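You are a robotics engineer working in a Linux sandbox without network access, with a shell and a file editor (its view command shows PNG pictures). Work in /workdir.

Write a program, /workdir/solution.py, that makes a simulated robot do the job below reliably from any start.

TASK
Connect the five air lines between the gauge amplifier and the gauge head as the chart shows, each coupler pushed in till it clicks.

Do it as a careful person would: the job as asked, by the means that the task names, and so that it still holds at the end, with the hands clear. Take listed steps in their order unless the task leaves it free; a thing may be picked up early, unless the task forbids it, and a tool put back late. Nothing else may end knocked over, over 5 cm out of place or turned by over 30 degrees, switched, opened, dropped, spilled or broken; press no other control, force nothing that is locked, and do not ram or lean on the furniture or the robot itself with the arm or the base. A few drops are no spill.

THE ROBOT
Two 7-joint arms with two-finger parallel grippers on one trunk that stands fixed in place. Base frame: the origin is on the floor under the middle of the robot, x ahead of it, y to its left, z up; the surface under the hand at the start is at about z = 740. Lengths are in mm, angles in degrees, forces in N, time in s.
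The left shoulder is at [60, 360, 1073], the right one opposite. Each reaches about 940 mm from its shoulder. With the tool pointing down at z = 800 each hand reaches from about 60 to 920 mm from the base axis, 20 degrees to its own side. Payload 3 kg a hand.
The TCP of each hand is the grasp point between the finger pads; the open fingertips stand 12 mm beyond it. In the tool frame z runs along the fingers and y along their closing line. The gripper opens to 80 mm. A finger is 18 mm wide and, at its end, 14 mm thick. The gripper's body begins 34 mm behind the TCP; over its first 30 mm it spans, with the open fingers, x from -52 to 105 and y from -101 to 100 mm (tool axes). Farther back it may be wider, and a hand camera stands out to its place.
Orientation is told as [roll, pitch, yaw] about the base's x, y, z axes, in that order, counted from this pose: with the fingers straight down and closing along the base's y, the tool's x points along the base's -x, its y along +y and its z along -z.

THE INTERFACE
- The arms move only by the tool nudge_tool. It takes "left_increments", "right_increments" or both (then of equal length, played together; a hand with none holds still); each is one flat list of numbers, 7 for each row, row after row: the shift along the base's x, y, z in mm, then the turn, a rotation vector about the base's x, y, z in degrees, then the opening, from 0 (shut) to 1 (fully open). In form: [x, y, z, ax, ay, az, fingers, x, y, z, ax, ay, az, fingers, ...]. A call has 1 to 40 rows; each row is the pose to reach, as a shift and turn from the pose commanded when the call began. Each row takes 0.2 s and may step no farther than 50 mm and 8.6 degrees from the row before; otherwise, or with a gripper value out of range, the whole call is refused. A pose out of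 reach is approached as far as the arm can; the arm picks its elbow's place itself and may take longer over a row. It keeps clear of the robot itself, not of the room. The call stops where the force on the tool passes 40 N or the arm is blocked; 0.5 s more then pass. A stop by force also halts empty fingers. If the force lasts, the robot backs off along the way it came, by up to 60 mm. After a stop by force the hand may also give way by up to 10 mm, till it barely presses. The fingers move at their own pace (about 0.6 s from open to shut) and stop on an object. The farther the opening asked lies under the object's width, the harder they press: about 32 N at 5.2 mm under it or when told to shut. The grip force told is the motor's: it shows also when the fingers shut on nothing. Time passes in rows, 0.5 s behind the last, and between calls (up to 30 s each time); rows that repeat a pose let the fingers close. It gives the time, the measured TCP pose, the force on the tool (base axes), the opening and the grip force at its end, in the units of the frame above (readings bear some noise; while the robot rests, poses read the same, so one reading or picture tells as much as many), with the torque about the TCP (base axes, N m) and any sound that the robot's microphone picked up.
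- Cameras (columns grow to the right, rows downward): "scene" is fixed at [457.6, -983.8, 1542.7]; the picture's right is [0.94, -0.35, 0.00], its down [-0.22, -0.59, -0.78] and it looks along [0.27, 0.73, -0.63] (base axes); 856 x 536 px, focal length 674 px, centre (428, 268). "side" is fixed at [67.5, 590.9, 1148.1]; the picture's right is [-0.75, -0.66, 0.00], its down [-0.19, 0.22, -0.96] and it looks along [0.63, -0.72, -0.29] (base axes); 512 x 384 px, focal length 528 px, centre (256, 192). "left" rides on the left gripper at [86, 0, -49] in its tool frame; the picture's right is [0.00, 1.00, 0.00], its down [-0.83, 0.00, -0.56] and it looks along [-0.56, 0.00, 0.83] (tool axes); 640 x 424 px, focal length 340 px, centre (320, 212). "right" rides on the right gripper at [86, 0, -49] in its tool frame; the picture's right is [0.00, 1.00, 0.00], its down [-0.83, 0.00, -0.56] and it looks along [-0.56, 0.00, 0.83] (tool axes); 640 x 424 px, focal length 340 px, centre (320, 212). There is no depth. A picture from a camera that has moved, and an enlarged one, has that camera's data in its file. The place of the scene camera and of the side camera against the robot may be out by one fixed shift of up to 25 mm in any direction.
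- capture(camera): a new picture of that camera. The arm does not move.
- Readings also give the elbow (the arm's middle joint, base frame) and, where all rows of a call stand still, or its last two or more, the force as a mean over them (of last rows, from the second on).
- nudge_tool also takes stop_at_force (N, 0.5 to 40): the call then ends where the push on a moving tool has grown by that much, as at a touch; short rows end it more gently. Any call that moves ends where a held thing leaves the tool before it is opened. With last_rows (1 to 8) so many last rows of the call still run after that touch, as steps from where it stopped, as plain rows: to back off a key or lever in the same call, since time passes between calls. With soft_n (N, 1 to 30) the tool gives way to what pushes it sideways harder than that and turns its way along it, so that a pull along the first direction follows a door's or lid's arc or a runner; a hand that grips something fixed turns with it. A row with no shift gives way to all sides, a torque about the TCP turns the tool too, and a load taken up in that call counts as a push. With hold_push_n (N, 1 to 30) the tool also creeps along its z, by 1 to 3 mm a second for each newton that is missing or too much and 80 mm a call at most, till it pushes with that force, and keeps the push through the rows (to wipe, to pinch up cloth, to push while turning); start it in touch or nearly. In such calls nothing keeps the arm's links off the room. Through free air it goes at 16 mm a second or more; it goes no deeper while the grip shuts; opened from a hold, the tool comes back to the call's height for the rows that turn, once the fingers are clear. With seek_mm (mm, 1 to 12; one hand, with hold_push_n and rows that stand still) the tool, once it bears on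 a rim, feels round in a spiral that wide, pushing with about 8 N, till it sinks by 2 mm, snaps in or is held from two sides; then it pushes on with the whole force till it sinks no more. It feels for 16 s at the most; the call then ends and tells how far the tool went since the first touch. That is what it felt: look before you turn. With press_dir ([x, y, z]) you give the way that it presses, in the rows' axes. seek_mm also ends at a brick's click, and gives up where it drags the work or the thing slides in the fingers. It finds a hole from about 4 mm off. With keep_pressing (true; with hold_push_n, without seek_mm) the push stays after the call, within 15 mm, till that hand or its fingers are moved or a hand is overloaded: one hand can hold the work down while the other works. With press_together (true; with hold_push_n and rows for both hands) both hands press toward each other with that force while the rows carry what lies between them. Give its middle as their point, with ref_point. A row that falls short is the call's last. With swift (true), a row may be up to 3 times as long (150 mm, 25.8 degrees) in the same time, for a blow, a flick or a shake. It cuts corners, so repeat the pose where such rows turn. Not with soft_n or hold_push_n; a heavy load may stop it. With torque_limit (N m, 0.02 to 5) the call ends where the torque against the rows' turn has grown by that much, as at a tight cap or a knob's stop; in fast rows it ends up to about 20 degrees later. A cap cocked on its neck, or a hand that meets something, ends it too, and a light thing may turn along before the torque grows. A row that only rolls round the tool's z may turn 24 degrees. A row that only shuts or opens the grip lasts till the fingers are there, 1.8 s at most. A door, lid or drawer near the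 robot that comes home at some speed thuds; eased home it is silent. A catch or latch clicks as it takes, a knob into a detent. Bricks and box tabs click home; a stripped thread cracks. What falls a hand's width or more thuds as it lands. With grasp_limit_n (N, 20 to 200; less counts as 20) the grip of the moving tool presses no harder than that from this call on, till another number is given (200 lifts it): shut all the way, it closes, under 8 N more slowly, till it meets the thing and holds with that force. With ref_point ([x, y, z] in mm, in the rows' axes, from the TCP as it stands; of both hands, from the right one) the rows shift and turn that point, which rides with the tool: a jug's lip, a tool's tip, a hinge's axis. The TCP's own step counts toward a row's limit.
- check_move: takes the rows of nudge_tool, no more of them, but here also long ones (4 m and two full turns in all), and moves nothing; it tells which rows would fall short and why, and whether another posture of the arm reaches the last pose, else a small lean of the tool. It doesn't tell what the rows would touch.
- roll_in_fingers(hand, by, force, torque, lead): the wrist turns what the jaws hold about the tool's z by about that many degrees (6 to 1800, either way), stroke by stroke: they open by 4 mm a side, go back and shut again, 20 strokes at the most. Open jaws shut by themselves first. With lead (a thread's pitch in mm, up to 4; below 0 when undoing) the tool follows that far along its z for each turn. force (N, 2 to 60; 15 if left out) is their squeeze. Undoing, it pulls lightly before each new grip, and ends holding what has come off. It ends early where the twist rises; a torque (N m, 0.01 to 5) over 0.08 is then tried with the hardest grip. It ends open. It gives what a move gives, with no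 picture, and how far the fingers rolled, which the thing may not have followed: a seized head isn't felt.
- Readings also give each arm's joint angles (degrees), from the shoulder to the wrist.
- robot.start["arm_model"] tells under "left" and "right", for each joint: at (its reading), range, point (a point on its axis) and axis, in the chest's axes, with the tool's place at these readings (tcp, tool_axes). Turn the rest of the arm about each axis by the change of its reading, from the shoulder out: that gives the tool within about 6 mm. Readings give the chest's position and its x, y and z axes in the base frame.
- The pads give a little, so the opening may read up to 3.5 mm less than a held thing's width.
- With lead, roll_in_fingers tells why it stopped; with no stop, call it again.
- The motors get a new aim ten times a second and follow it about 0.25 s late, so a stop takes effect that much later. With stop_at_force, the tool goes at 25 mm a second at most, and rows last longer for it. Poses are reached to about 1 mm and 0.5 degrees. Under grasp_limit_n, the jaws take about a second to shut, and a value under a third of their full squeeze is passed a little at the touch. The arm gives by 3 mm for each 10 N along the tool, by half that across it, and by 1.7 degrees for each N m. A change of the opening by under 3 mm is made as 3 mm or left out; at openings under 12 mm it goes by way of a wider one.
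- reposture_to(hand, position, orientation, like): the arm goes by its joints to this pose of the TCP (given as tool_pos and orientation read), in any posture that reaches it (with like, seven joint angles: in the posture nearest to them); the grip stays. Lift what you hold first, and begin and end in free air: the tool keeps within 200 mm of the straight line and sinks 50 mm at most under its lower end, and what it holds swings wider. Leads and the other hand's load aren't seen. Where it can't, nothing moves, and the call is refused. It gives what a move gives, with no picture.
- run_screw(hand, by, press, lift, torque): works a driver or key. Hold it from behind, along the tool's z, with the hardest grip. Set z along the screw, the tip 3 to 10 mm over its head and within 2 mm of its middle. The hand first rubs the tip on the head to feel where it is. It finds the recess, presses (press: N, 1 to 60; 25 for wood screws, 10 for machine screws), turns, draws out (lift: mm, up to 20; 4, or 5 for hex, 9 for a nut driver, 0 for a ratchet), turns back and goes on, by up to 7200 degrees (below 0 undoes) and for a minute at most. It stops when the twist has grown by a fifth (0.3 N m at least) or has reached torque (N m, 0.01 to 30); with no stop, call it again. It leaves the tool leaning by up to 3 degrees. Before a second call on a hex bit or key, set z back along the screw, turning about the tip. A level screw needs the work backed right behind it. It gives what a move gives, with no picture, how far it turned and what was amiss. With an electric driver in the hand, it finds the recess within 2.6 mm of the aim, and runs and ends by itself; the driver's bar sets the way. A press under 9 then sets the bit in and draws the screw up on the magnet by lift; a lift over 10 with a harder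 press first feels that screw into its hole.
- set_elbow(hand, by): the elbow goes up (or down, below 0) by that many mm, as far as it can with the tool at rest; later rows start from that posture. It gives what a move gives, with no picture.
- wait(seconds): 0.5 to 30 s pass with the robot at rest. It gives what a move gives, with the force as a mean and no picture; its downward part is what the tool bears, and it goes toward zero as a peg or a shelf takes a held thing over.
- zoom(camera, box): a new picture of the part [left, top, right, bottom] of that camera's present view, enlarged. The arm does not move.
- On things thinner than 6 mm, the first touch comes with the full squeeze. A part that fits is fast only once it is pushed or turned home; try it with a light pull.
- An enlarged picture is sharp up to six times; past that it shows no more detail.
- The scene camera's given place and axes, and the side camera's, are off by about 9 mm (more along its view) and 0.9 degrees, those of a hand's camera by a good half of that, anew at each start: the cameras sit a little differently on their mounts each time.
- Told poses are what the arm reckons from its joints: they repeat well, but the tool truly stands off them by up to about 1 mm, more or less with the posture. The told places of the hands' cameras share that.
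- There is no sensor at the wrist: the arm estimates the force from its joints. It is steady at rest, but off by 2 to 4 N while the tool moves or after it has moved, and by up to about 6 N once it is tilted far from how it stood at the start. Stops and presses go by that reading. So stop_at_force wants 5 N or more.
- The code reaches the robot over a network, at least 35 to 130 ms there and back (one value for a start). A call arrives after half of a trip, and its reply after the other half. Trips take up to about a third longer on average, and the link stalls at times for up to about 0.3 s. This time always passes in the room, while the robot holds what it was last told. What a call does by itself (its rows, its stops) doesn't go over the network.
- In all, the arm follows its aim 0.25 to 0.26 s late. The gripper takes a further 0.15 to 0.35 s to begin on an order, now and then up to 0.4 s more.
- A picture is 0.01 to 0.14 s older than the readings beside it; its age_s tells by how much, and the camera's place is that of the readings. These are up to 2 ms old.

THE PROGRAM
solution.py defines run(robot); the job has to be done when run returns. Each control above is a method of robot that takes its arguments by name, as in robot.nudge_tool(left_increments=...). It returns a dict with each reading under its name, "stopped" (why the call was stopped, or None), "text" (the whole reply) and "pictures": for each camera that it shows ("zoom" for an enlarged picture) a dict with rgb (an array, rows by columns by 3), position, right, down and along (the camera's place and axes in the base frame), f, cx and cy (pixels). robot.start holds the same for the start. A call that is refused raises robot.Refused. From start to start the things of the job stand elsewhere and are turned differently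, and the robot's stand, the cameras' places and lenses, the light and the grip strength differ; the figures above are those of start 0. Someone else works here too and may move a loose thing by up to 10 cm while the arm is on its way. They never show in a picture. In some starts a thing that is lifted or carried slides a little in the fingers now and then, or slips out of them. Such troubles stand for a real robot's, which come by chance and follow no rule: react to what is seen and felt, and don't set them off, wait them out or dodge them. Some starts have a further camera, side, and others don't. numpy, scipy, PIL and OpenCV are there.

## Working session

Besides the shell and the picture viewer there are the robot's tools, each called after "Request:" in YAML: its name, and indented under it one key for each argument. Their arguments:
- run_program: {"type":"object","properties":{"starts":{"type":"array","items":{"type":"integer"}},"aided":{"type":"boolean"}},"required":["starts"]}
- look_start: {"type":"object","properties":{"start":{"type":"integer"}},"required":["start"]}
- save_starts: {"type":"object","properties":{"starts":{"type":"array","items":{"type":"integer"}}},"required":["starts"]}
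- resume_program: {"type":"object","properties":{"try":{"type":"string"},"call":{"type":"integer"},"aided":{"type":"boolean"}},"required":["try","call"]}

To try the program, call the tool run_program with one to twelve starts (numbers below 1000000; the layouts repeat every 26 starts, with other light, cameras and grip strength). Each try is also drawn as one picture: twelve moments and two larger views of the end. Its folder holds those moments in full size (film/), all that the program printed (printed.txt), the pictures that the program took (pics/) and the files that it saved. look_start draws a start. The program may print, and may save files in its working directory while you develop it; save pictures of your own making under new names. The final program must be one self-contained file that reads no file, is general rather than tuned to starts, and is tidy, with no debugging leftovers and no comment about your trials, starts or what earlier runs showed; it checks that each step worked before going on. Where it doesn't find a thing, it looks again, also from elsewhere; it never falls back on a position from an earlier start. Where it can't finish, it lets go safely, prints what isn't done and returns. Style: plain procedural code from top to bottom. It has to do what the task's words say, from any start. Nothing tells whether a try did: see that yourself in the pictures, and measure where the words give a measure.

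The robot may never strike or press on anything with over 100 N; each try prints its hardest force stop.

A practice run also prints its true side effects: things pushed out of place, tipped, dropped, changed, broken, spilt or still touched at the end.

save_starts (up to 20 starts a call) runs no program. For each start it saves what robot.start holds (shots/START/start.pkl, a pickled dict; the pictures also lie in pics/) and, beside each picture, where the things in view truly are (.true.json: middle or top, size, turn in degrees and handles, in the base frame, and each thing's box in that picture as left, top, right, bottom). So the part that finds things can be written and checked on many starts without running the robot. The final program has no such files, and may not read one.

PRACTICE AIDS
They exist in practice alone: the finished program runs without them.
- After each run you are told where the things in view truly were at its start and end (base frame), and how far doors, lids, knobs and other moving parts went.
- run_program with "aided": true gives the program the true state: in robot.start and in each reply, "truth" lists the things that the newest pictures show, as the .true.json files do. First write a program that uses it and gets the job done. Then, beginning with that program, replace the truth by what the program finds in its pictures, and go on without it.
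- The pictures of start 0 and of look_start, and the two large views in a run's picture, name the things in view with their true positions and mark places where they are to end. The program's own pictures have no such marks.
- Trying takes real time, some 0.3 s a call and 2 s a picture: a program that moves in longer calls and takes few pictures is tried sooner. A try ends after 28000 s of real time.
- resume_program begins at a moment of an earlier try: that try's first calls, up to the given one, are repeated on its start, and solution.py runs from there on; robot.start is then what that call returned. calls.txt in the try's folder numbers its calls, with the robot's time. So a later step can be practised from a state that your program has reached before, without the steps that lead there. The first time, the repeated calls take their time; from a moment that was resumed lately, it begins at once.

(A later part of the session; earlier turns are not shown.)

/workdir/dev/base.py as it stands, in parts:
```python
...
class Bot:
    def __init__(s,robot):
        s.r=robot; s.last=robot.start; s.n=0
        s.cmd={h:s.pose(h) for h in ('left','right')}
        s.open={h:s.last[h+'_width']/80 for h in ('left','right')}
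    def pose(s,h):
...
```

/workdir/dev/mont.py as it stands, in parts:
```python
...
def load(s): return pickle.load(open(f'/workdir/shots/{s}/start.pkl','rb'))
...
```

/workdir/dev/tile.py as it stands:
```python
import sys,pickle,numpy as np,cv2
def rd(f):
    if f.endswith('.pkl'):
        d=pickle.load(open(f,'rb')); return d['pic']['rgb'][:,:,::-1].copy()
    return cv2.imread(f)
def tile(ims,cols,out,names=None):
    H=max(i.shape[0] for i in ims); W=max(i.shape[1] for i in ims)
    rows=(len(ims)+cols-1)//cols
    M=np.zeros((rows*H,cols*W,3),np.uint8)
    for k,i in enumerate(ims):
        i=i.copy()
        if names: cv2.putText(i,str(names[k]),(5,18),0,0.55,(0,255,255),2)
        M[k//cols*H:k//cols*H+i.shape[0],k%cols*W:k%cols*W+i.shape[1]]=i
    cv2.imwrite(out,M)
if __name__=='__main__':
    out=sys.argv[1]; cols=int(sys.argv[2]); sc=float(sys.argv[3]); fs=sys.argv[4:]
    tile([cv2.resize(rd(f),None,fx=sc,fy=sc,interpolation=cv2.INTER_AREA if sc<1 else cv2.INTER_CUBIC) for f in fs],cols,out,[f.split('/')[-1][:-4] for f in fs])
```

Request:
run_program:
  starts: [0,1,2,4,5,7,9,13,15,17,18,21]
  aided: true

```text
start 0: the program ran to its end; ended at 40 s after 34 calls; force stops 0; side effects: none; picture: runs/007_start0/film.png
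truly, at the start (base frame, mm): blue air line middle [714.0, -218.0, 743.0]; blue coupler middle [692.0, 59.0, 747.0], turned -175.0 degrees; blue coupler middle [736.0, -496.0, 747.0], turned -176.0 degrees; red air line middle [514.0, -148.0, 743.0]; red coupler middle [521.0, 130.0, 747.0], turned 178.0 degrees; red coupler middle [507.0, -426.0, 747.0], turned 178.0 degrees; yellow air line middle [740.0, -54.0, 744.0]; yellow coupler middle [805.0, 212.0, 747.0], turned 168.0 degrees; yellow coupler middle [586.0, -263.0, 751.0], turned 118.0 degrees; green air line middle [587.0, -111.0, 743.0]; green coupler middle [587.0, 167.0, 747.0], turned -180.0 degrees; green coupler middle [588.0, -389.0, 747.0], turned -180.0 degrees; white air line middle [647.0, -78.0, 743.0]; white coupler middle [657.0, 200.0, 747.0], turned 178.0 degrees; white coupler middle [638.0, -356.0, 747.0], turned 178.0 degrees; gauge amplifier middle [852.0, -19.0, 822.0], turned -79.0 degrees
truly, at the end (base frame, mm): blue air line middle [714.0, -218.0, 743.0]; blue coupler middle [692.0, 59.0, 747.0], turned -175.0 degrees; blue coupler middle [736.0, -496.0, 747.0], turned -176.0 degrees; red air line middle [514.0, -148.0, 743.0]; red coupler middle [521.0, 130.0, 747.0], turned 178.0 degrees; red coupler middle [507.0, -426.0, 747.0], turned 178.0 degrees; yellow air line middle [740.0, -54.0, 744.0]; yellow coupler middle [805.0, 212.0, 747.0], turned 168.0 degrees; yellow coupler middle [586.0, -263.0, 751.0], turned 118.0 degrees; green air line middle [587.0, -111.0, 743.0]; green coupler middle [587.0, 167.0, 747.0], turned -180.0 degrees; green coupler middle [588.0, -389.0, 747.0], turned -180.0 degrees; white air line middle [647.0, -78.0, 743.0]; white coupler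 middle [657.0, 200.0, 747.0], turned 178.0 degrees; white coupler middle [638.0, -356.0, 747.0], turned 178.0 degrees

start 1: the program crashed; ended at 0 s after 1 calls; force stops 0; side effects: none; picture: runs/007_start1/film.png
truly, at the start (base frame, mm): blue air line middle [552.0, 86.0, 743.0]; blue coupler middle [550.0, 364.0, 747.0], turned -180.0 degrees; blue coupler middle [554.0, -192.0, 748.0], turned -178.0 degrees; red air line middle [477.0, 66.0, 743.0]; red coupler middle [475.0, 344.0, 747.0], turned -179.0 degrees; red coupler middle [479.0, -212.0, 747.0], turned -179.0 degrees; yellow air line middle [630.0, 92.0, 744.0]; yellow coupler middle [621.0, 369.0, 747.0], turned -178.0 degrees; yellow coupler middle [644.0, -183.0, 747.0], turned 179.0 degrees; green air line middle [626.0, 105.0, 743.0]; green coupler middle [667.0, 377.0, 747.0], turned 173.0 degrees; green coupler middle [600.0, -161.0, 747.0], turned -165.0 degrees; white air line middle [560.0, -59.0, 743.0]; white coupler middle [595.0, 217.0, 747.0], turned 173.0 degrees; white coupler middle [527.0, -335.0, 747.0], turned 173.0 degrees; gauge head middle [798.0, -148.0, 795.0], turned -97.0 degrees
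truly, at the end (base frame, mm): blue air line middle [552.0, 86.0, 743.0]; blue coupler middle [550.0, 364.0, 747.0], turned -180.0 degrees; blue coupler middle [554.0, -192.0, 748.0], turned -178.0 degrees; red air line middle [477.0, 66.0, 743.0]; red coupler middle [475.0, 344.0, 747.0], turned -179.0 degrees; red coupler middle [479.0, -212.0, 747.0], turned -179.0 degrees; yellow air line middle [630.0, 92.0, 744.0]; yellow coupler middle [621.0, 369.0, 747.0], turned -178.0 degrees; yellow coupler middle [644.0, -183.0, 747.0], turned 179.0 degrees; green air line middle [626.0, 105.0, 743.0]; green coupler middle [667.0, 377.0, 747.0], turned 173.0 degrees; green coupler middle [600.0, -161.0, 747.0], turned -165.0 degrees; white air line middle [560.0, -59.0, 743.0]; white coupler middle [595.0, 217.0, 747.0], turned 173.0 degrees; white coupler middle [527.0, -335.0, 747.0], turned 173.0 degrees; gauge head middle [798.0, -148.0, 795.0], turned -97.0 degrees
Traceback (most recent call last):
  File "solution.py", line 88, in run
    b.go('left',[560,170,1000],rot(0,-12,0),step=48); b.go('right',[560,-200,1000],rot(0,-12,0),step=48)
    ~~~~^^^^^^^^^^^^^^^^^^^^^^^^^^^^^^^^^^^^^^^^^^^^
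  File "solution.py", line 25, in go
    s.last=s.r.nudge_tool(**{h+'_increments':[float(v) for v in rows]},**kw)
           ~~~~~~~~~~~~~~^^^^^^^^^^^^^^^^^^^^^^^^^^^^^^^^^^^^^^^^^^^^^^^^^^^
Refused: 1.00125 is not a number from 0 to 1

start 2: the program ran to its end; ended at 36 s after 34 calls; force stops 0; side effects: none; picture: runs/007_start2/film.png
truly, at the start (base frame, mm): blue air line middle [630.0, -138.0, 743.0]; blue coupler middle [638.0, 139.0, 747.0], turned 178.0 degrees; blue coupler middle [655.0, -411.0, 747.0], turned -165.0 degrees; red air line middle [595.0, -286.0, 743.0]; red coupler middle [606.0, -10.0, 747.0], turned 176.0 degrees; red coupler middle [581.0, -558.0, 747.0], turned -170.0 degrees; yellow air line middle [686.0, -128.0, 743.0]; yellow coupler middle [694.0, 150.0, 747.0], turned 178.0 degrees; yellow coupler middle [677.0, -406.0, 747.0], turned 178.0 degrees; green air line middle [557.0, -225.0, 745.0]; green coupler middle [510.0, 49.0, 747.0], turned -168.0 degrees; green coupler middle [621.0, -495.0, 747.0], turned -163.0 degrees; white air line middle [557.0, -200.0, 743.0]; white coupler middle [584.0, 73.0, 747.0], turned -180.0 degrees; white coupler middle [533.0, -472.0, 747.0], turned -180.0 degrees; gauge head middle [803.0, -285.0, 795.0], turned -98.0 degrees
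truly, at the end (base frame, mm): blue air line middle [630.0, -138.0, 743.0]; blue coupler middle [638.0, 139.0, 747.0], turned 178.0 degrees; blue coupler middle [655.0, -411.0, 747.0], turned -165.0 degrees; red air line middle [595.0, -286.0, 743.0]; red coupler middle [606.0, -10.0, 747.0], turned 176.0 degrees; red coupler middle [581.0, -558.0, 747.0], turned -170.0 degrees; yellow air line middle [686.0, -128.0, 743.0]; yellow coupler middle [694.0, 150.0, 747.0], turned 178.0 degrees; yellow coupler middle [677.0, -406.0, 747.0], turned 178.0 degrees; green air line middle [557.0, -225.0, 745.0]; green coupler middle [510.0, 49.0, 747.0], turned -168.0 degrees; green coupler middle [621.0, -495.0, 747.0], turned -163.0 degrees; white air line middle [557.0, -200.0, 743.0]; white coupler middle [584.0, 73.0, 747.0], turned -180.0 degrees; white coupler middle [533.0, -472.0, 747.0], turned -180.0 degrees; gauge head middle [803.0, -285.0, 795.0], turned -98.0 degrees

start 4: the program ran to its end; ended at 33 s after 34 calls; force stops 0; side effects: none; picture: runs/007_start4/film.png
truly, at the start (base frame, mm): blue air line middle [631.0, 131.0, 743.0]; blue coupler middle [614.0, 409.0, 747.0], turned -176.0 degrees; blue coupler middle [649.0, -146.0, 747.0], turned -176.0 degrees; red air line middle [481.0, -52.0, 743.0]; red coupler middle [479.0, 226.0, 747.0], turned -179.0 degrees; red coupler middle [484.0, -330.0, 747.0], turned -179.0 degrees; yellow air line middle [680.0, -73.0, 743.0]; yellow coupler middle [646.0, 202.0, 747.0], turned -174.0 degrees; yellow coupler middle [722.0, -347.0, 747.0], turned -171.0 degrees; green air line middle [537.0, -43.0, 743.0]; green coupler middle [541.0, 235.0, 747.0], turned 179.0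 degrees; green coupler middle [535.0, -321.0, 747.0], turned 179.0 degrees; white air line middle [501.0, 114.0, 743.0]; white coupler middle [496.0, 392.0, 747.0], turned -179.0 degrees; white coupler middle [507.0, -164.0, 747.0], turned -179.0 degrees; gauge head middle [803.0, -150.0, 797.0], turned -98.0 degrees
truly, at the end (base frame, mm): blue air line middle [631.0, 131.0, 743.0]; blue coupler middle [614.0, 409.0, 747.0], turned -176.0 degrees; blue coupler middle [649.0, -146.0, 747.0], turned -176.0 degrees; red air line middle [481.0, -52.0, 743.0]; red coupler middle [479.0, 226.0, 747.0], turned -179.0 degrees; red coupler middle [484.0, -330.0, 747.0], turned -179.0 degrees; yellow air line middle [680.0, -73.0, 743.0]; yellow coupler middle [646.0, 202.0, 747.0], turned -174.0 degrees; yellow coupler middle [722.0, -347.0, 747.0], turned -171.0 degrees; green air line middle [537.0, -43.0, 743.0]; green coupler middle [541.0, 235.0, 747.0], turned 179.0 degrees; green coupler middle [535.0, -321.0, 747.0], turned 179.0 degrees; white air line middle [501.0, 114.0, 743.0]; white coupler middle [496.0, 392.0, 747.0], turned -179.0 degrees; white coupler middle [507.0, -164.0, 747.0], turned -179.0 degrees

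start 5: the program ran to its end; ended at 35 s after 34 calls; force stops 0; side effects: none; picture: runs/007_start5/film.png
truly, at the start (base frame, mm): blue air line middle [768.0, 80.0, 744.0]; blue coupler middle [835.0, 350.0, 747.0], turned 167.0 degrees; blue coupler middle [703.0, -189.0, 747.0], turned 160.0 degrees; red air line middle [470.0, -74.0, 743.0]; red coupler middle [477.0, 204.0, 747.0], turned 179.0 degrees; red coupler middle [463.0, -352.0, 747.0], turned 179.0 degrees; yellow air line middle [730.0, -137.0, 743.0]; yellow coupler middle [725.0, 141.0, 747.0], turned 178.0 degrees; yellow coupler middle [726.0, -415.0, 747.0], turned -180.0 degrees; green air line middle [632.0, -154.0, 743.0]; green coupler middle [651.0, 124.0, 747.0], turned 176.0 degrees; green coupler middle [615.0, -431.0, 747.0], turned 176.0 degrees; white air line middle [619.0, -28.0, 743.0]; white coupler middle [662.0, 247.0, 747.0], turned 171.0 degrees; white coupler middle [577.0, -303.0, 747.0], turned 171.0 degrees; gauge amplifier middle [856.0, 81.0, 822.0], turned -89.0 degrees
truly, at the end (base frame, mm): blue air line middle [768.0, 80.0, 744.0]; blue coupler middle [835.0, 350.0, 747.0], turned 167.0 degrees; blue coupler middle [703.0, -189.0, 747.0], turned 160.0 degrees; red air line middle [470.0, -74.0, 743.0]; red coupler middle [477.0, 204.0, 747.0], turned 179.0 degrees; red coupler middle [463.0, -352.0, 747.0], turned 179.0 degrees; yellow air line middle [730.0, -137.0, 743.0]; yellow coupler middle [725.0, 141.0, 747.0], turned 178.0 degrees; yellow coupler middle [726.0, -415.0, 747.0], turned -180.0 degrees; green air line middle [632.0, -154.0, 743.0]; green coupler middle [651.0, 124.0, 747.0], turned 176.0 degrees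; green coupler middle [615.0, -431.0, 747.0], turned 176.0 degrees; white air line middle [619.0, -28.0, 743.0]; white coupler middle [662.0, 247.0, 747.0], turned 171.0 degrees; white coupler middle [577.0, -303.0, 747.0], turned 171.0 degrees

start 7: the program ran to its end; ended at 35 s after 34 calls; force stops 0; side effects: none; picture: runs/007_start7/film.png
truly, at the start (base frame, mm): blue air line middle [654.0, 46.0, 744.0]; blue coupler middle [703.0, 318.0, 747.0], turned 169.0 degrees; blue coupler middle [604.0, -225.0, 747.0], turned 169.0 degrees; red air line middle [475.0, -55.0, 743.0]; red coupler middle [468.0, 223.0, 747.0], turned -179.0 degrees; red coupler middle [482.0, -333.0, 747.0], turned -179.0 degrees; yellow air line middle [737.0, -88.0, 743.0]; yellow coupler middle [722.0, 189.0, 747.0], turned 176.0 degrees; yellow coupler middle [780.0, -361.0, 747.0], turned -172.0 degrees; green air line middle [632.0, -98.0, 743.0]; green coupler middle [642.0, 178.0, 747.0], turned 173.0 degrees; green coupler middle [625.0, -374.0, 747.0], turned 178.0 degrees; white air line middle [631.0, -109.0, 744.0]; white coupler middle [569.0, 161.0, 747.0], turned -167.0 degrees; white coupler middle [695.0, -380.0, 747.0], turned -167.0 degrees; gauge amplifier middle [802.0, 95.0, 820.0], turned -93.0 degrees
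truly, at the end (base frame, mm): blue air line middle [654.0, 46.0, 744.0]; blue coupler middle [703.0, 318.0, 747.0], turned 169.0 degrees; blue coupler middle [604.0, -225.0, 747.0], turned 169.0 degrees; red air line middle [475.0, -55.0, 743.0]; red coupler middle [468.0, 223.0, 747.0], turned -179.0 degrees; red coupler middle [482.0, -333.0, 747.0], turned -179.0 degrees; yellow air line middle [737.0, -88.0, 743.0]; yellow coupler middle [722.0, 189.0, 747.0], turned 176.0 degrees; yellow coupler middle [780.0, -361.0, 747.0], turned -172.0 degrees; green air line middle [632.0, -98.0, 743.0]; green coupler middle [642.0, 178.0, 747.0], turned 173.0 degrees; green coupler middle [625.0, -374.0, 747.0], turned 178.0 degrees; white air line middle [631.0, -109.0, 744.0]; white coupler middle [569.0, 161.0, 747.0], turned -167.0 degrees; white coupler middle [695.0, -380.0, 747.0], turned -167.0 degrees

start 9: the program ran to its end; ended at 35 s after 34 calls; force stops 0; side effects: none; picture: runs/007_start9/film.png
truly, at the start (base frame, mm): blue air line middle [682.0, -58.0, 743.0]; blue coupler middle [687.0, 218.0, 747.0], turned -179.0 degrees; blue coupler middle [671.0, -333.0, 747.0], turned 179.0 degrees; red air line middle [675.0, 23.0, 744.0]; red coupler middle [650.0, 298.0, 747.0], turned -173.0 degrees; red coupler middle [694.0, -253.0, 747.0], turned 177.0 degrees; yellow air line middle [740.0, 29.0, 743.0]; yellow coupler middle [736.0, 306.0, 747.0], turned -179.0 degrees; yellow coupler middle [743.0, -249.0, 747.0], turned -179.0 degrees; green air line middle [555.0, 26.0, 743.0]; green coupler middle [527.0, 303.0, 747.0], turned -174.0 degrees; green coupler middle [584.0, -250.0, 747.0], turned -174.0 degrees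; white air line middle [627.0, -79.0, 743.0]; white coupler middle [639.0, 199.0, 747.0], turned -178.0 degrees; white coupler middle [604.0, -356.0, 747.0], turned 175.0 degrees; gauge head middle [872.0, -176.0, 795.0], turned -90.0 degrees
truly, at the end (base frame, mm): blue air line middle [682.0, -58.0, 743.0]; blue coupler middle [687.0, 218.0, 747.0], turned -179.0 degrees; blue coupler middle [671.0, -333.0, 747.0], turned 179.0 degrees; red air line middle [675.0, 23.0, 744.0]; red coupler middle [650.0, 298.0, 747.0], turned -173.0 degrees; red coupler middle [694.0, -253.0, 747.0], turned 177.0 degrees; yellow air line middle [740.0, 29.0, 743.0]; yellow coupler middle [736.0, 306.0, 747.0], turned -179.0 degrees; yellow coupler middle [743.0, -249.0, 747.0], turned -179.0 degrees; green air line middle [555.0, 26.0, 743.0]; green coupler middle [527.0, 303.0, 747.0], turned -174.0 degrees; green coupler middle [584.0, -250.0, 747.0], turned -174.0 degrees; white air line middle [627.0, -79.0, 743.0]; white coupler middle [639.0, 199.0, 747.0], turned -178.0 degrees; white coupler middle [604.0, -356.0, 747.0], turned 175.0 degrees

start 13: the program ran to its end; ended at 40 s after 34 calls; force stops 0; side effects: none; picture: runs/007_start13/film.png
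truly, at the start (base frame, mm): blue air line middle [766.0, -21.0, 743.0]; blue coupler middle [746.0, 256.0, 747.0], turned -176.0 degrees; blue coupler middle [788.0, -299.0, 747.0], turned -174.0 degrees; red air line middle [527.0, 78.0, 743.0]; red coupler middle [543.0, 356.0, 747.0], turned 177.0 degrees; red coupler middle [512.0, -199.0, 747.0], turned 177.0 degrees; yellow air line middle [714.0, 148.0, 743.0]; yellow coupler middle [728.0, 425.0, 747.0], turned 177.0 degrees; yellow coupler middle [699.0, -130.0, 747.0], turned 177.0 degrees; green air line middle [572.0, -17.0, 743.0]; green coupler middle [589.0, 260.0, 747.0], turned 177.0 degrees; green coupler middle [556.0, -295.0, 747.0], turned 177.0 degrees; white air line middle [612.0, 137.0, 743.0]; white coupler middle [617.0, 415.0, 747.0], turned 179.0 degrees; white coupler middle [607.0, -141.0, 747.0], turned 179.0 degrees
truly, at the end (base frame, mm): blue air line middle [766.0, -21.0, 743.0]; blue coupler middle [746.0, 256.0, 747.0], turned -176.0 degrees; blue coupler middle [788.0, -299.0, 747.0], turned -174.0 degrees; red air line middle [527.0, 78.0, 743.0]; red coupler middle [543.0, 356.0, 747.0], turned 177.0 degrees; red coupler middle [512.0, -199.0, 747.0], turned 177.0 degrees; yellow air line middle [714.0, 148.0, 743.0]; yellow coupler middle [728.0, 425.0, 747.0], turned 177.0 degrees; yellow coupler middle [699.0, -130.0, 747.0], turned 177.0 degrees; green air line middle [572.0, -17.0, 743.0]; green coupler middle [589.0, 260.0, 747.0], turned 177.0 degrees; green coupler middle [556.0, -295.0, 747.0], turned 177.0 degrees; white air line middle [612.0, 137.0, 743.0]; white coupler middle [617.0, 415.0, 747.0], turned 179.0 degrees; white coupler middle [607.0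, -141.0, 747.0], turned 179.0 degrees

start 15: the program crashed; ended at 0 s after 1 calls; force stops 0; side effects: none; picture: runs/007_start15/film.png
truly, at the start (base frame, mm): blue air line middle [622.0, 70.0, 743.0]; blue coupler middle [620.0, 348.0, 747.0], turned -180.0 degrees; blue coupler middle [636.0, -207.0, 747.0], turned -172.0 degrees; red air line middle [514.0, 70.0, 743.0]; red coupler middle [543.0, 347.0, 747.0], turned 173.0 degrees; red coupler middle [485.0, -206.0, 747.0], turned 174.0 degrees; yellow air line middle [737.0, 94.0, 743.0]; yellow coupler middle [802.0, 365.0, 747.0], turned 165.0 degrees; yellow coupler middle [675.0, -177.0, 747.0], turned 169.0 degrees; green air line middle [578.0, -72.0, 743.0]; green coupler middle [513.0, 196.0, 749.0], turned -176.0 degrees; green coupler middle [642.0, -341.0, 747.0], turned -171.0 degrees; white air line middle [597.0, -58.0, 745.0]; white coupler middle [601.0, 215.0, 747.0], turned -170.0 degrees; white coupler middle [560.0, -330.0, 747.0], turned 175.0 degrees; gauge head middle [825.0, -135.0, 795.0], turned -90.0 degrees
truly, at the end (base frame, mm): blue air line middle [622.0, 70.0, 743.0]; blue coupler middle [620.0, 348.0, 747.0], turned -180.0 degrees; blue coupler middle [636.0, -207.0, 747.0], turned -172.0 degrees; red air line middle [514.0, 70.0, 743.0]; red coupler middle [543.0, 347.0, 747.0], turned 173.0 degrees; red coupler middle [485.0, -206.0, 747.0], turned 174.0 degrees; yellow air line middle [737.0, 94.0, 743.0]; yellow coupler middle [802.0, 365.0, 747.0], turned 165.0 degrees; yellow coupler middle [675.0, -177.0, 747.0], turned 169.0 degrees; green air line middle [578.0, -72.0, 743.0]; green coupler middle [513.0, 196.0, 749.0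], turned -176.0 degrees; green coupler middle [642.0, -341.0, 747.0], turned -171.0 degrees; white air line middle [597.0, -58.0, 745.0]; white coupler middle [601.0, 215.0, 747.0], turned -170.0 degrees; white coupler middle [560.0, -330.0, 747.0], turned 175.0 degrees; gauge head middle [825.0, -135.0, 795.0], turned -90.0 degrees
Traceback (most recent call last):
  File "solution.py", line 88, in run
    b.go('left',[560,170,1000],rot(0,-12,0),step=48); b.go('right',[560,-200,1000],rot(0,-12,0),step=48)
    ~~~~^^^^^^^^^^^^^^^^^^^^^^^^^^^^^^^^^^^^^^^^^^^^
  File "solution.py", line 25, in go
    s.last=s.r.nudge_tool(**{h+'_increments':[float(v) for v in rows]},**kw)
           ~~~~~~~~~~~~~~^^^^^^^^^^^^^^^^^^^^^^^^^^^^^^^^^^^^^^^^^^^^^^^^^^^
Refused: 1.0025 is not a number from 0 to 1

start 17: the program ran to its end; ended at 37 s after 34 calls; force stops 0; side effects: none; picture: runs/007_start17/film.png
truly, at the start (base frame, mm): blue air line middle [695.0, -111.0, 743.0]; blue coupler middle [694.0, 167.0, 747.0], turned -180.0 degrees; blue coupler middle [695.0, -389.0, 747.0], turned -180.0 degrees; red air line middle [536.0, -118.0, 743.0]; red coupler middle [468.0, 152.0, 747.0], turned -166.0 degrees; red coupler middle [605.0, -387.0, 747.0], turned -166.0 degrees; yellow air line middle [708.0, 104.0, 743.0]; yellow coupler middle [708.0, 382.0, 747.0], turned 180.0 degrees; yellow coupler middle [707.0, -174.0, 747.0], turned 180.0 degrees; green air line middle [567.0, -16.0, 743.0]; green coupler middle [512.0, 257.0, 747.0], turned -168.0 degrees; green coupler middle [624.0, -288.0, 747.0], turned -167.0 degrees; white air line middle [595.0, 74.0, 743.0]; white coupler middle [599.0, 352.0, 747.0], turned 180.0 degrees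; white coupler middle [568.0, -202.0, 751.0], turned 165.0 degrees; gauge head middle [817.0, -139.0, 795.0], turned -90.0 degrees
truly, at the end (base frame, mm): blue air line middle [695.0, -111.0, 743.0]; blue coupler middle [694.0, 167.0, 747.0], turned -180.0 degrees; blue coupler middle [695.0, -389.0, 747.0], turned -180.0 degrees; red air line middle [536.0, -118.0, 743.0]; red coupler middle [468.0, 152.0, 747.0], turned -166.0 degrees; red coupler middle [605.0, -387.0, 747.0], turned -166.0 degrees; yellow air line middle [708.0, 104.0, 743.0]; yellow coupler middle [708.0, 382.0, 747.0], turned 180.0 degrees; yellow coupler middle [707.0, -174.0, 747.0], turned 180.0 degrees; green air line middle [567.0, -16.0, 743.0]; green coupler middle [512.0, 257.0, 747.0], turned -168.0 degrees; green coupler middle [624.0, -288.0, 747.0], turned -167.0 degrees; white air line middle [595.0, 74.0, 743.0]; white coupler middle [599.0, 352.0, 747.0], turned 180.0 degrees; white coupler middle [568.0, -202.0, 751.0], turned 165.0 degrees

start 18: the program ran to its end; ended at 37 s after 34 calls; force stops 0; side effects: none; picture: runs/007_start18/film.png
truly, at the start (base frame, mm): blue air line middle [709.0, 35.0, 744.0]; blue coupler middle [677.0, 308.0, 747.0], turned 176.0 degrees; blue coupler middle [746.0, -238.0, 747.0], turned 177.0 degrees; red air line middle [648.0, -182.0, 743.0]; red coupler middle [646.0, 96.0, 747.0], turned -180.0 degrees; red coupler middle [650.0, -460.0, 747.0], turned -180.0 degrees; yellow air line middle [716.0, -69.0, 743.0]; yellow coupler middle [702.0, 202.0, 747.0], turned -168.0 degrees; yellow coupler middle [677.0, -342.0, 747.0], turned 176.0 degrees; green air line middle [548.0, -69.0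, 743.0]; green coupler middle [586.0, 206.0, 747.0], turned 172.0 degrees; green coupler middle [511.0, -345.0, 747.0], turned 172.0 degrees; white air line middle [615.0, 2.0, 743.0]; white coupler middle [622.0, 280.0, 747.0], turned 179.0 degrees; white coupler middle [609.0, -276.0, 747.0], turned 179.0 degrees; gauge amplifier middle [861.0, 100.0, 820.0], turned -74.0 degrees
truly, at the end (base frame, mm): blue air line middle [709.0, 35.0, 744.0]; blue coupler middle [677.0, 308.0, 747.0], turned 176.0 degrees; blue coupler middle [746.0, -238.0, 747.0], turned 177.0 degrees; red air line middle [648.0, -182.0, 743.0]; red coupler middle [646.0, 96.0, 747.0], turned -180.0 degrees; red coupler middle [650.0, -460.0, 747.0], turned -180.0 degrees; yellow air line middle [716.0, -69.0, 743.0]; yellow coupler middle [702.0, 202.0, 747.0], turned -168.0 degrees; yellow coupler middle [677.0, -342.0, 747.0], turned 176.0 degrees; green air line middle [548.0, -69.0, 743.0]; green coupler middle [586.0, 206.0, 747.0], turned 172.0 degrees; green coupler middle [511.0, -345.0, 747.0], turned 172.0 degrees; white air line middle [615.0, 2.0, 743.0]; white coupler middle [622.0, 280.0, 747.0], turned 179.0 degrees; white coupler middle [609.0, -276.0, 747.0], turned 179.0 degrees

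start 21: the program crashed; ended at 0 s after 1 calls; force stops 0; side effects: none; picture: runs/007_start21/film.png
truly, at the start (base frame, mm): blue air line middle [634.0, 126.0, 743.0]; blue coupler middle [615.0, 403.0, 747.0], turned -176.0 degrees; blue coupler middle [654.0, -152.0, 747.0], turned -176.0 degrees; red air line middle [599.0, -35.0, 743.0]; red coupler middle [598.0, 243.0, 747.0], turned -180.0 degrees; red coupler middle [601.0, -313.0, 747.0], turned -180.0 degrees; yellow air line middle [726.0, 119.0, 743.0]; yellow coupler middle [701.0, 396.0, 747.0], turned -175.0 degrees; yellow coupler middle [750.0, -158.0, 747.0], turned -175.0 degrees; green air line middle [537.0, 60.0, 743.0]; green coupler middle [563.0, 337.0, 747.0], turned 175.0 degrees; green coupler middle [512.0, -217.0, 747.0], turned 175.0 degrees; white air line middle [697.0, 7.0, 743.0]; white coupler middle [641.0, 279.0, 747.0], turned -168.0 degrees; white coupler middle [754.0, -265.0, 747.0], turned -168.0 degrees; gauge head middle [867.0, -82.0, 795.0], turned -90.0 degrees
truly, at the end (base frame, mm): blue air line middle [634.0, 126.0, 743.0]; blue coupler middle [615.0, 403.0, 747.0], turned -176.0 degrees; blue coupler middle [654.0, -152.0, 747.0], turned -176.0 degrees; red air line middle [599.0, -35.0, 743.0]; red coupler middle [598.0, 243.0, 747.0], turned -180.0 degrees; red coupler middle [601.0, -313.0, 747.0], turned -180.0 degrees; yellow air line middle [726.0, 119.0, 743.0]; yellow coupler middle [701.0, 396.0, 747.0], turned -175.0 degrees; yellow coupler middle [750.0, -158.0, 747.0], turned -175.0 degrees; green air line middle [537.0, 60.0, 743.0]; green coupler middle [563.0, 337.0, 747.0], turned 175.0 degrees; green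 coupler middle [512.0, -217.0, 747.0], turned 175.0 degrees; white air line middle [697.0, 7.0, 743.0]; white coupler middle [641.0, 279.0, 747.0], turned -168.0 degrees; white coupler middle [754.0, -265.0, 747.0], turned -168.0 degrees; gauge head middle [867.0, -82.0, 795.0], turned -90.0 degrees
Traceback (most recent call last):
  File "solution.py", line 88, in run
    b.go('left',[560,170,1000],rot(0,-12,0),step=48); b.go('right',[560,-200,1000],rot(0,-12,0),step=48)
    ~~~~^^^^^^^^^^^^^^^^^^^^^^^^^^^^^^^^^^^^^^^^^^^^
  File "solution.py", line 25, in go
    s.last=s.r.nudge_tool(**{h+'_increments':[float(v) for v in rows]},**kw)
           ~~~~~~~~~~~~~~^^^^^^^^^^^^^^^^^^^^^^^^^^^^^^^^^^^^^^^^^^^^^^^^^^^
Refused: 1.00125 is not a number from 0 to 1
```

```bash
cd /workdir; sed -i "s#s.last\[h+'_width'\]/80#min(1,s.last[h+'_width']/80)#" dev/base.py; python3 dev/tile.py dev/v/a.png 4 0.75 runs/007_start5/{lA,rA,lL,rL,rC,lV0,lV1,lV2,lV3,rV0,rV1,rV2,rV3,lF,rF}.pkl runs/007_start2/rC.pkl
```

```text
(no output)
```

View /workdir/dev/v/a.png

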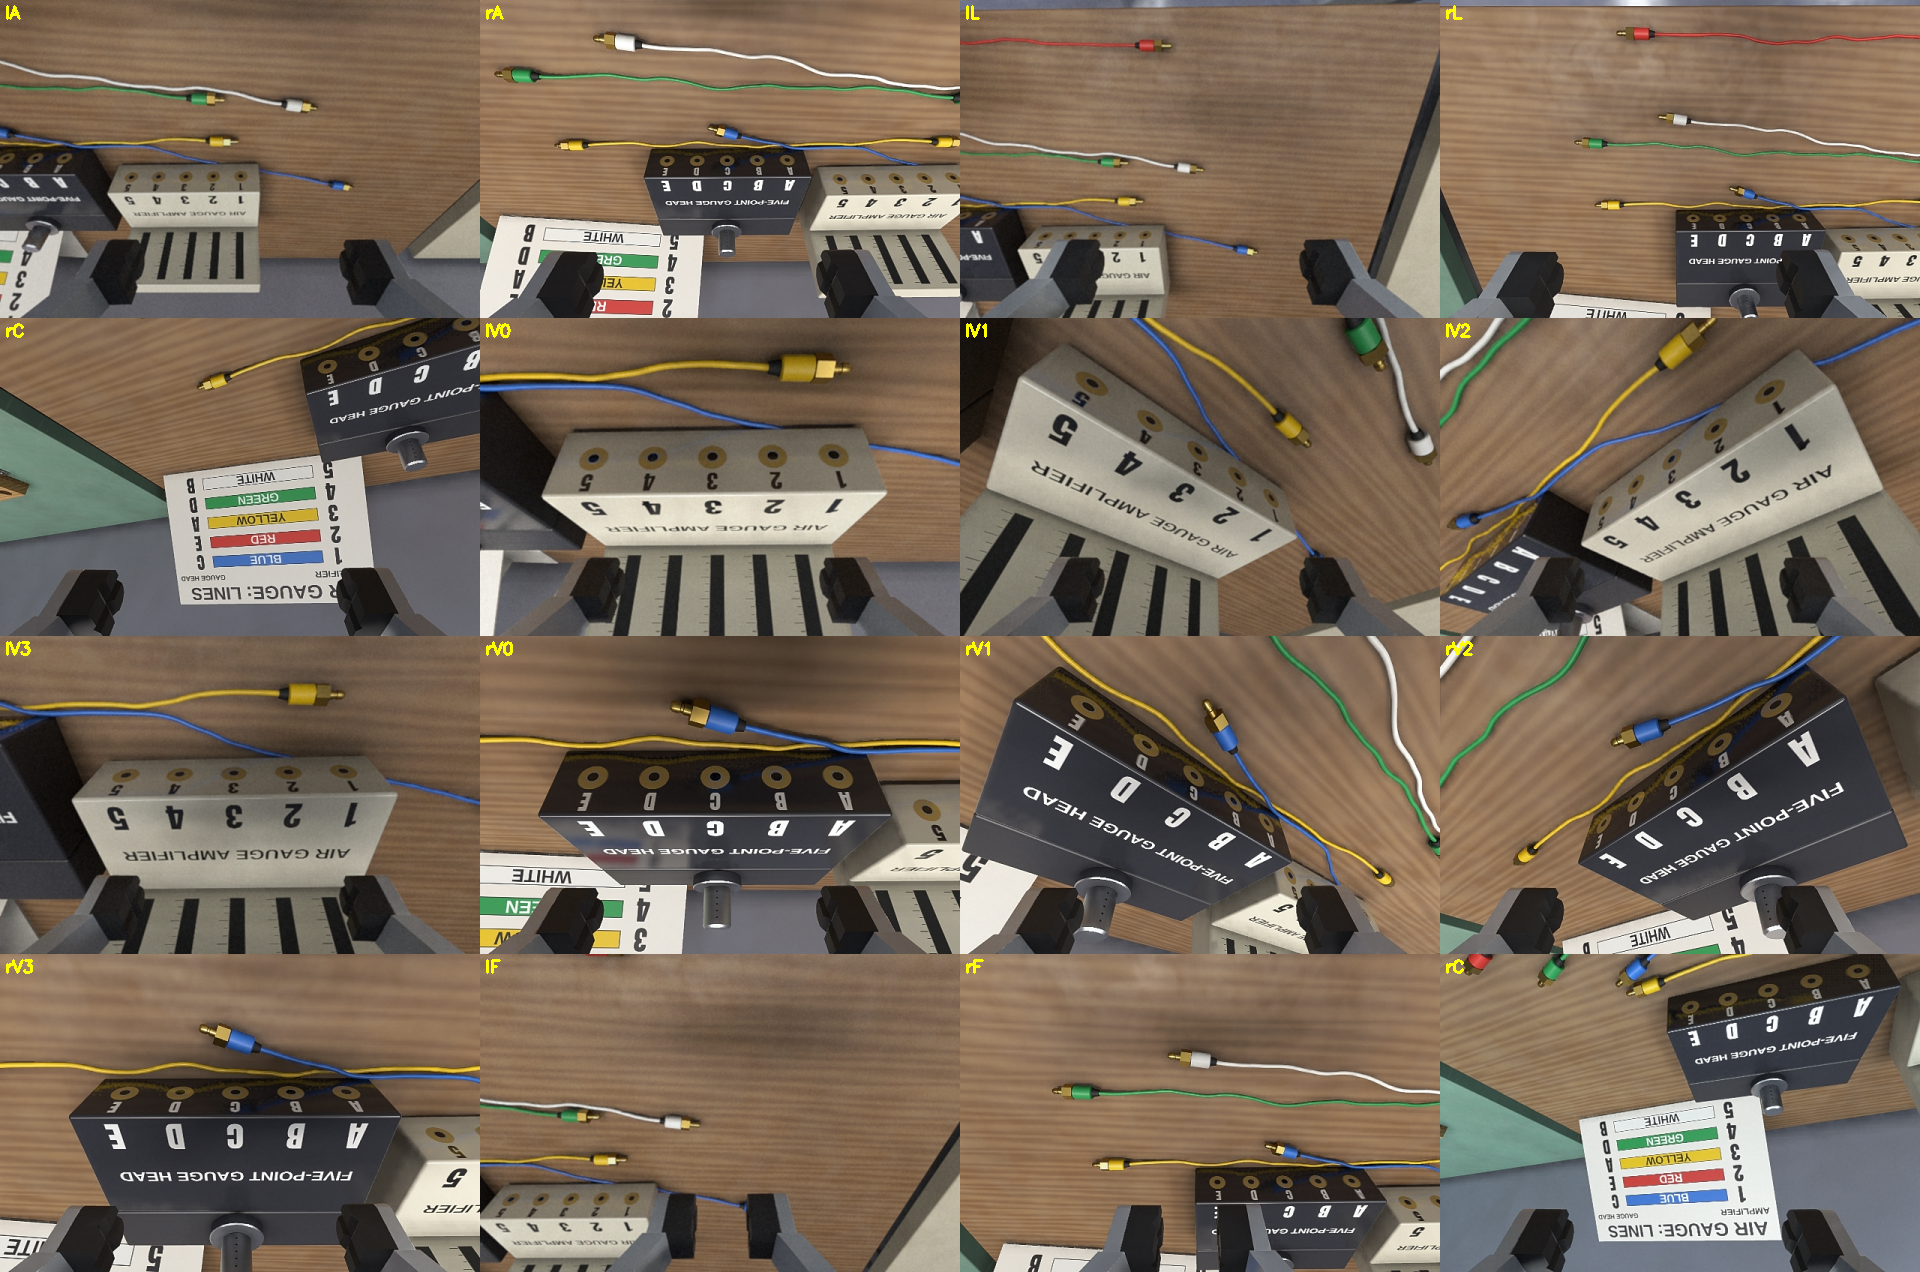

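```bash
cd /workdir; python3 - <<'EOF'
import pickle,numpy as np
from scipy.spatial.transform import Rotation as Ro
np.set_printoptions(precision=2,suppress=True,linewidth=200)
R0=np.diag([-1,1,-1.])
for s in (5,9):
  d0=pickle.load(open(f'shots/{s}/start.pkl','rb'))
  for h in ('left','right'):
    L=[('start',d0['pictures'][h],d0)]
    for n in 'A L V0 V1 V2 V3 F'.split():
        d=pickle.load(open(f'runs/007_start{s}/{h[0]}{n}.pkl','rb')); L.append((n,d['pic'],d['read']))
    for n,p,r in L:
        R=Ro.from_euler('xyz',r[h+'_orientation'],degrees=True).as_matrix()@R0
        print(s,h,n,R.T@(p['position']-r[h+'_tool_pos']),np.round(R.T@p['along'],4).tolist(),np.round(R.T@p['right'],4).tolist(),p['age_s'])
print(pickle.load(open(f'runs/007_start5/lA.pkl','rb'))['read'].keys())
EOF
cat runs/007_start5/pics/00[4-6]*.json
```

```text
5 left start [ 85.71  -0.8  -48.85] [-0.5616, -0.0005, 0.8275] [-0.0007, 1.0, 0.0] 0.113
5 left A [ 85.81  -0.46 -48.4 ] [-0.5619, 0.0003, 0.8272] [-0.0007, 1.0, -0.0009] 0.125
5 left L [ 85.49  -0.73 -48.88] [-0.5625, 0.0011, 0.8268] [-0.0, 1.0, -0.0015] 0.114
5 left V0 [ 85.86  -0.77 -48.48] [-0.5625, 0.0004, 0.8268] [-0.0004, 1.0, -0.0008] 0.111
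5 left V1 [ 86.64  -1.08 -48.94] [-0.5632, -0.0003, 0.8263] [-0.0005, 0.9999, 0.0] 0.11
5 left V2 [ 85.41  -0.77 -48.44] [-0.5617, 0.0003, 0.8274] [0.0007, 1.0, 0.0002] 0.101
5 left V3 [ 85.85  -0.3  -48.45] [-0.5619, 0.0004, 0.8273] [-0.0007, 1.0, -0.0009] 0.117
5 left F [ 86.13  -0.92 -48.4 ] [-0.561, 0.0014, 0.8278] [-0.0003, 1.0, -0.0019] 0.113
5 right start [ 86.71  -0.2  -49.55] [-0.5614, 0.0009, 0.8276] [0.0007, 1.0, -0.0006] 0.122
5 right A [ 86.12  -0.5  -49.11] [-0.5624, 0.0017, 0.8268] [0.0004, 1.0, -0.0018] 0.124
5 right L [ 86.33  -0.45 -48.85] [-0.5618, -0.0003, 0.8273] [-0.0006, 1.0, 0.0] 0.122
5 right V0 [ 86.55  -0.03 -49.37] [-0.5622, 0.0014, 0.8269] [0.0004, 1.0, -0.0015] 0.096
5 right V1 [ 86.43  -0.04 -49.47] [-0.5621, 0.0001, 0.8271] [-0.0012, 1.0, -0.0009] 0.095
5 right V2 [ 86.1   -0.25 -49.46] [-0.5619, 0.0002, 0.8272] [0.0002, 1.0, -0.0002] 0.117
5 right V3 [ 86.7   -0.02 -49.3 ] [-0.5622, -0.0001, 0.8271] [-0.0016, 1.0, -0.0011] 0.116
5 right F [ 86.4   -0.38 -49.3 ] [-0.5622, 0.0009, 0.827] [0.0001, 1.0, -0.0011] 0.098
9 left start [ 86.5    0.15 -48.9 ] [-0.5608, -0.0008, 0.828] [0.0002, 1.0, 0.0011] 0.038
9 left A [ 86.83   0.27 -49.16] [-0.5612, -0.0007, 0.8276] [0.0012, 1.0, 0.0017] 0.036
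9 left L [ 86.65   0.6  -48.51] [-0.5611, -0.001, 0.8279] [-0.0004, 1.0, 0.0011] 0.037
9 left V0 [ 87.14  -0.81 -48.24] [-0.5619, -0.0, 0.8272] [0.0005, 1.0, 0.0004] 0.025
9 left V1 [ 86.2    0.72 -48.79] [-0.5602, -0.0006, 0.8284] [0.0006, 0.9999, 0.0012] 0.024
9 left V2 [ 86.81   0.04 -48.92] [-0.563, -0.001, 0.8265] [0.0024, 1.0, 0.0028] 0.023
9 left V3 [ 86.61   0.11 -48.95] [-0.5603, 0.0003, 0.8283] [0.002, 1.0, 0.001] 0.015
9 left F [ 86.23  -0.14 -48.7 ] [-0.5597, -0.0001, 0.8288] [0.0012, 1.0, 0.0009] 0.026
9 right start [ 85.6   0.7 -49.2] [-0.5618, -0.0014, 0.8272] [0.0006, 1.0, 0.0021] 0.021
9 right A [ 85.72   0.43 -49.81] [-0.5608, -0.0008, 0.8279] [0.0018, 1.0, 0.0023] 0.049
9 right L [ 85.32   0.5  -48.99] [-0.56, -0.0024, 0.8285] [-0.0002, 1.0, 0.0027] 0.048
9 right V0 [ 86.09   0.93 -48.8 ] [-0.5617, 0.0002, 0.8273] [0.0021, 1.0, 0.0012] 0.033
9 right V1 [ 85.24  -0.04 -49.55] [-0.5611, 0.0002, 0.8278] [0.0039, 1.0, 0.0023] 0.035
9 right V2 [ 86.5    0.8  -49.86] [-0.5639, 0.0003, 0.8258] [0.0022, 1.0, 0.0011] 0.034
9 right V3 [ 86.09   0.59 -49.45] [-0.5621, -0.0024, 0.827] [-0.0009, 1.0, 0.0023] 0.026
9 right F [ 85.81   0.65 -49.15] [-0.5596, -0.0013, 0.8288] [0.0002, 1.0, 0.0016] 0.025
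dict_keys(['stopped', 'text', 'time', 'left_tool_pos', 'left_orientation', 'left_contact_force', 'left_wrist_torque', 'left_width', 'left_finger_force', 'left_joint angles', 'left_elbow', 'right_tool_pos', 'right_orientation', 'right_contact_force', 'right_wrist_torque', 'right_width', 'right_finger_force', 'right_joint angles', 'right_elbow', "right joints allow a turn about the tool's z of", 'chest position', 'chest axes', 'truth'])
{"position": [464.7, -199.5, 1030.6], "right": [-0.0008, 1.0, 0.0017], "down": [0.6931, -0.0006, 0.7208], "along": [0.7208, 0.0017, -0.6931], "f": 340.0, "cx": 320.0, "cy": 212.0, "age_s": 0.124}{"position": [485.7, 269.9, 1125.6], "right": [0.0031, 1.0, -0.002], "down": [0.9237, -0.0022, 0.3831], "along": [0.3831, -0.0031, -0.9237], "f": 340.0, "cx": 320.0, "cy": 212.0, "age_s": 0.114}
```

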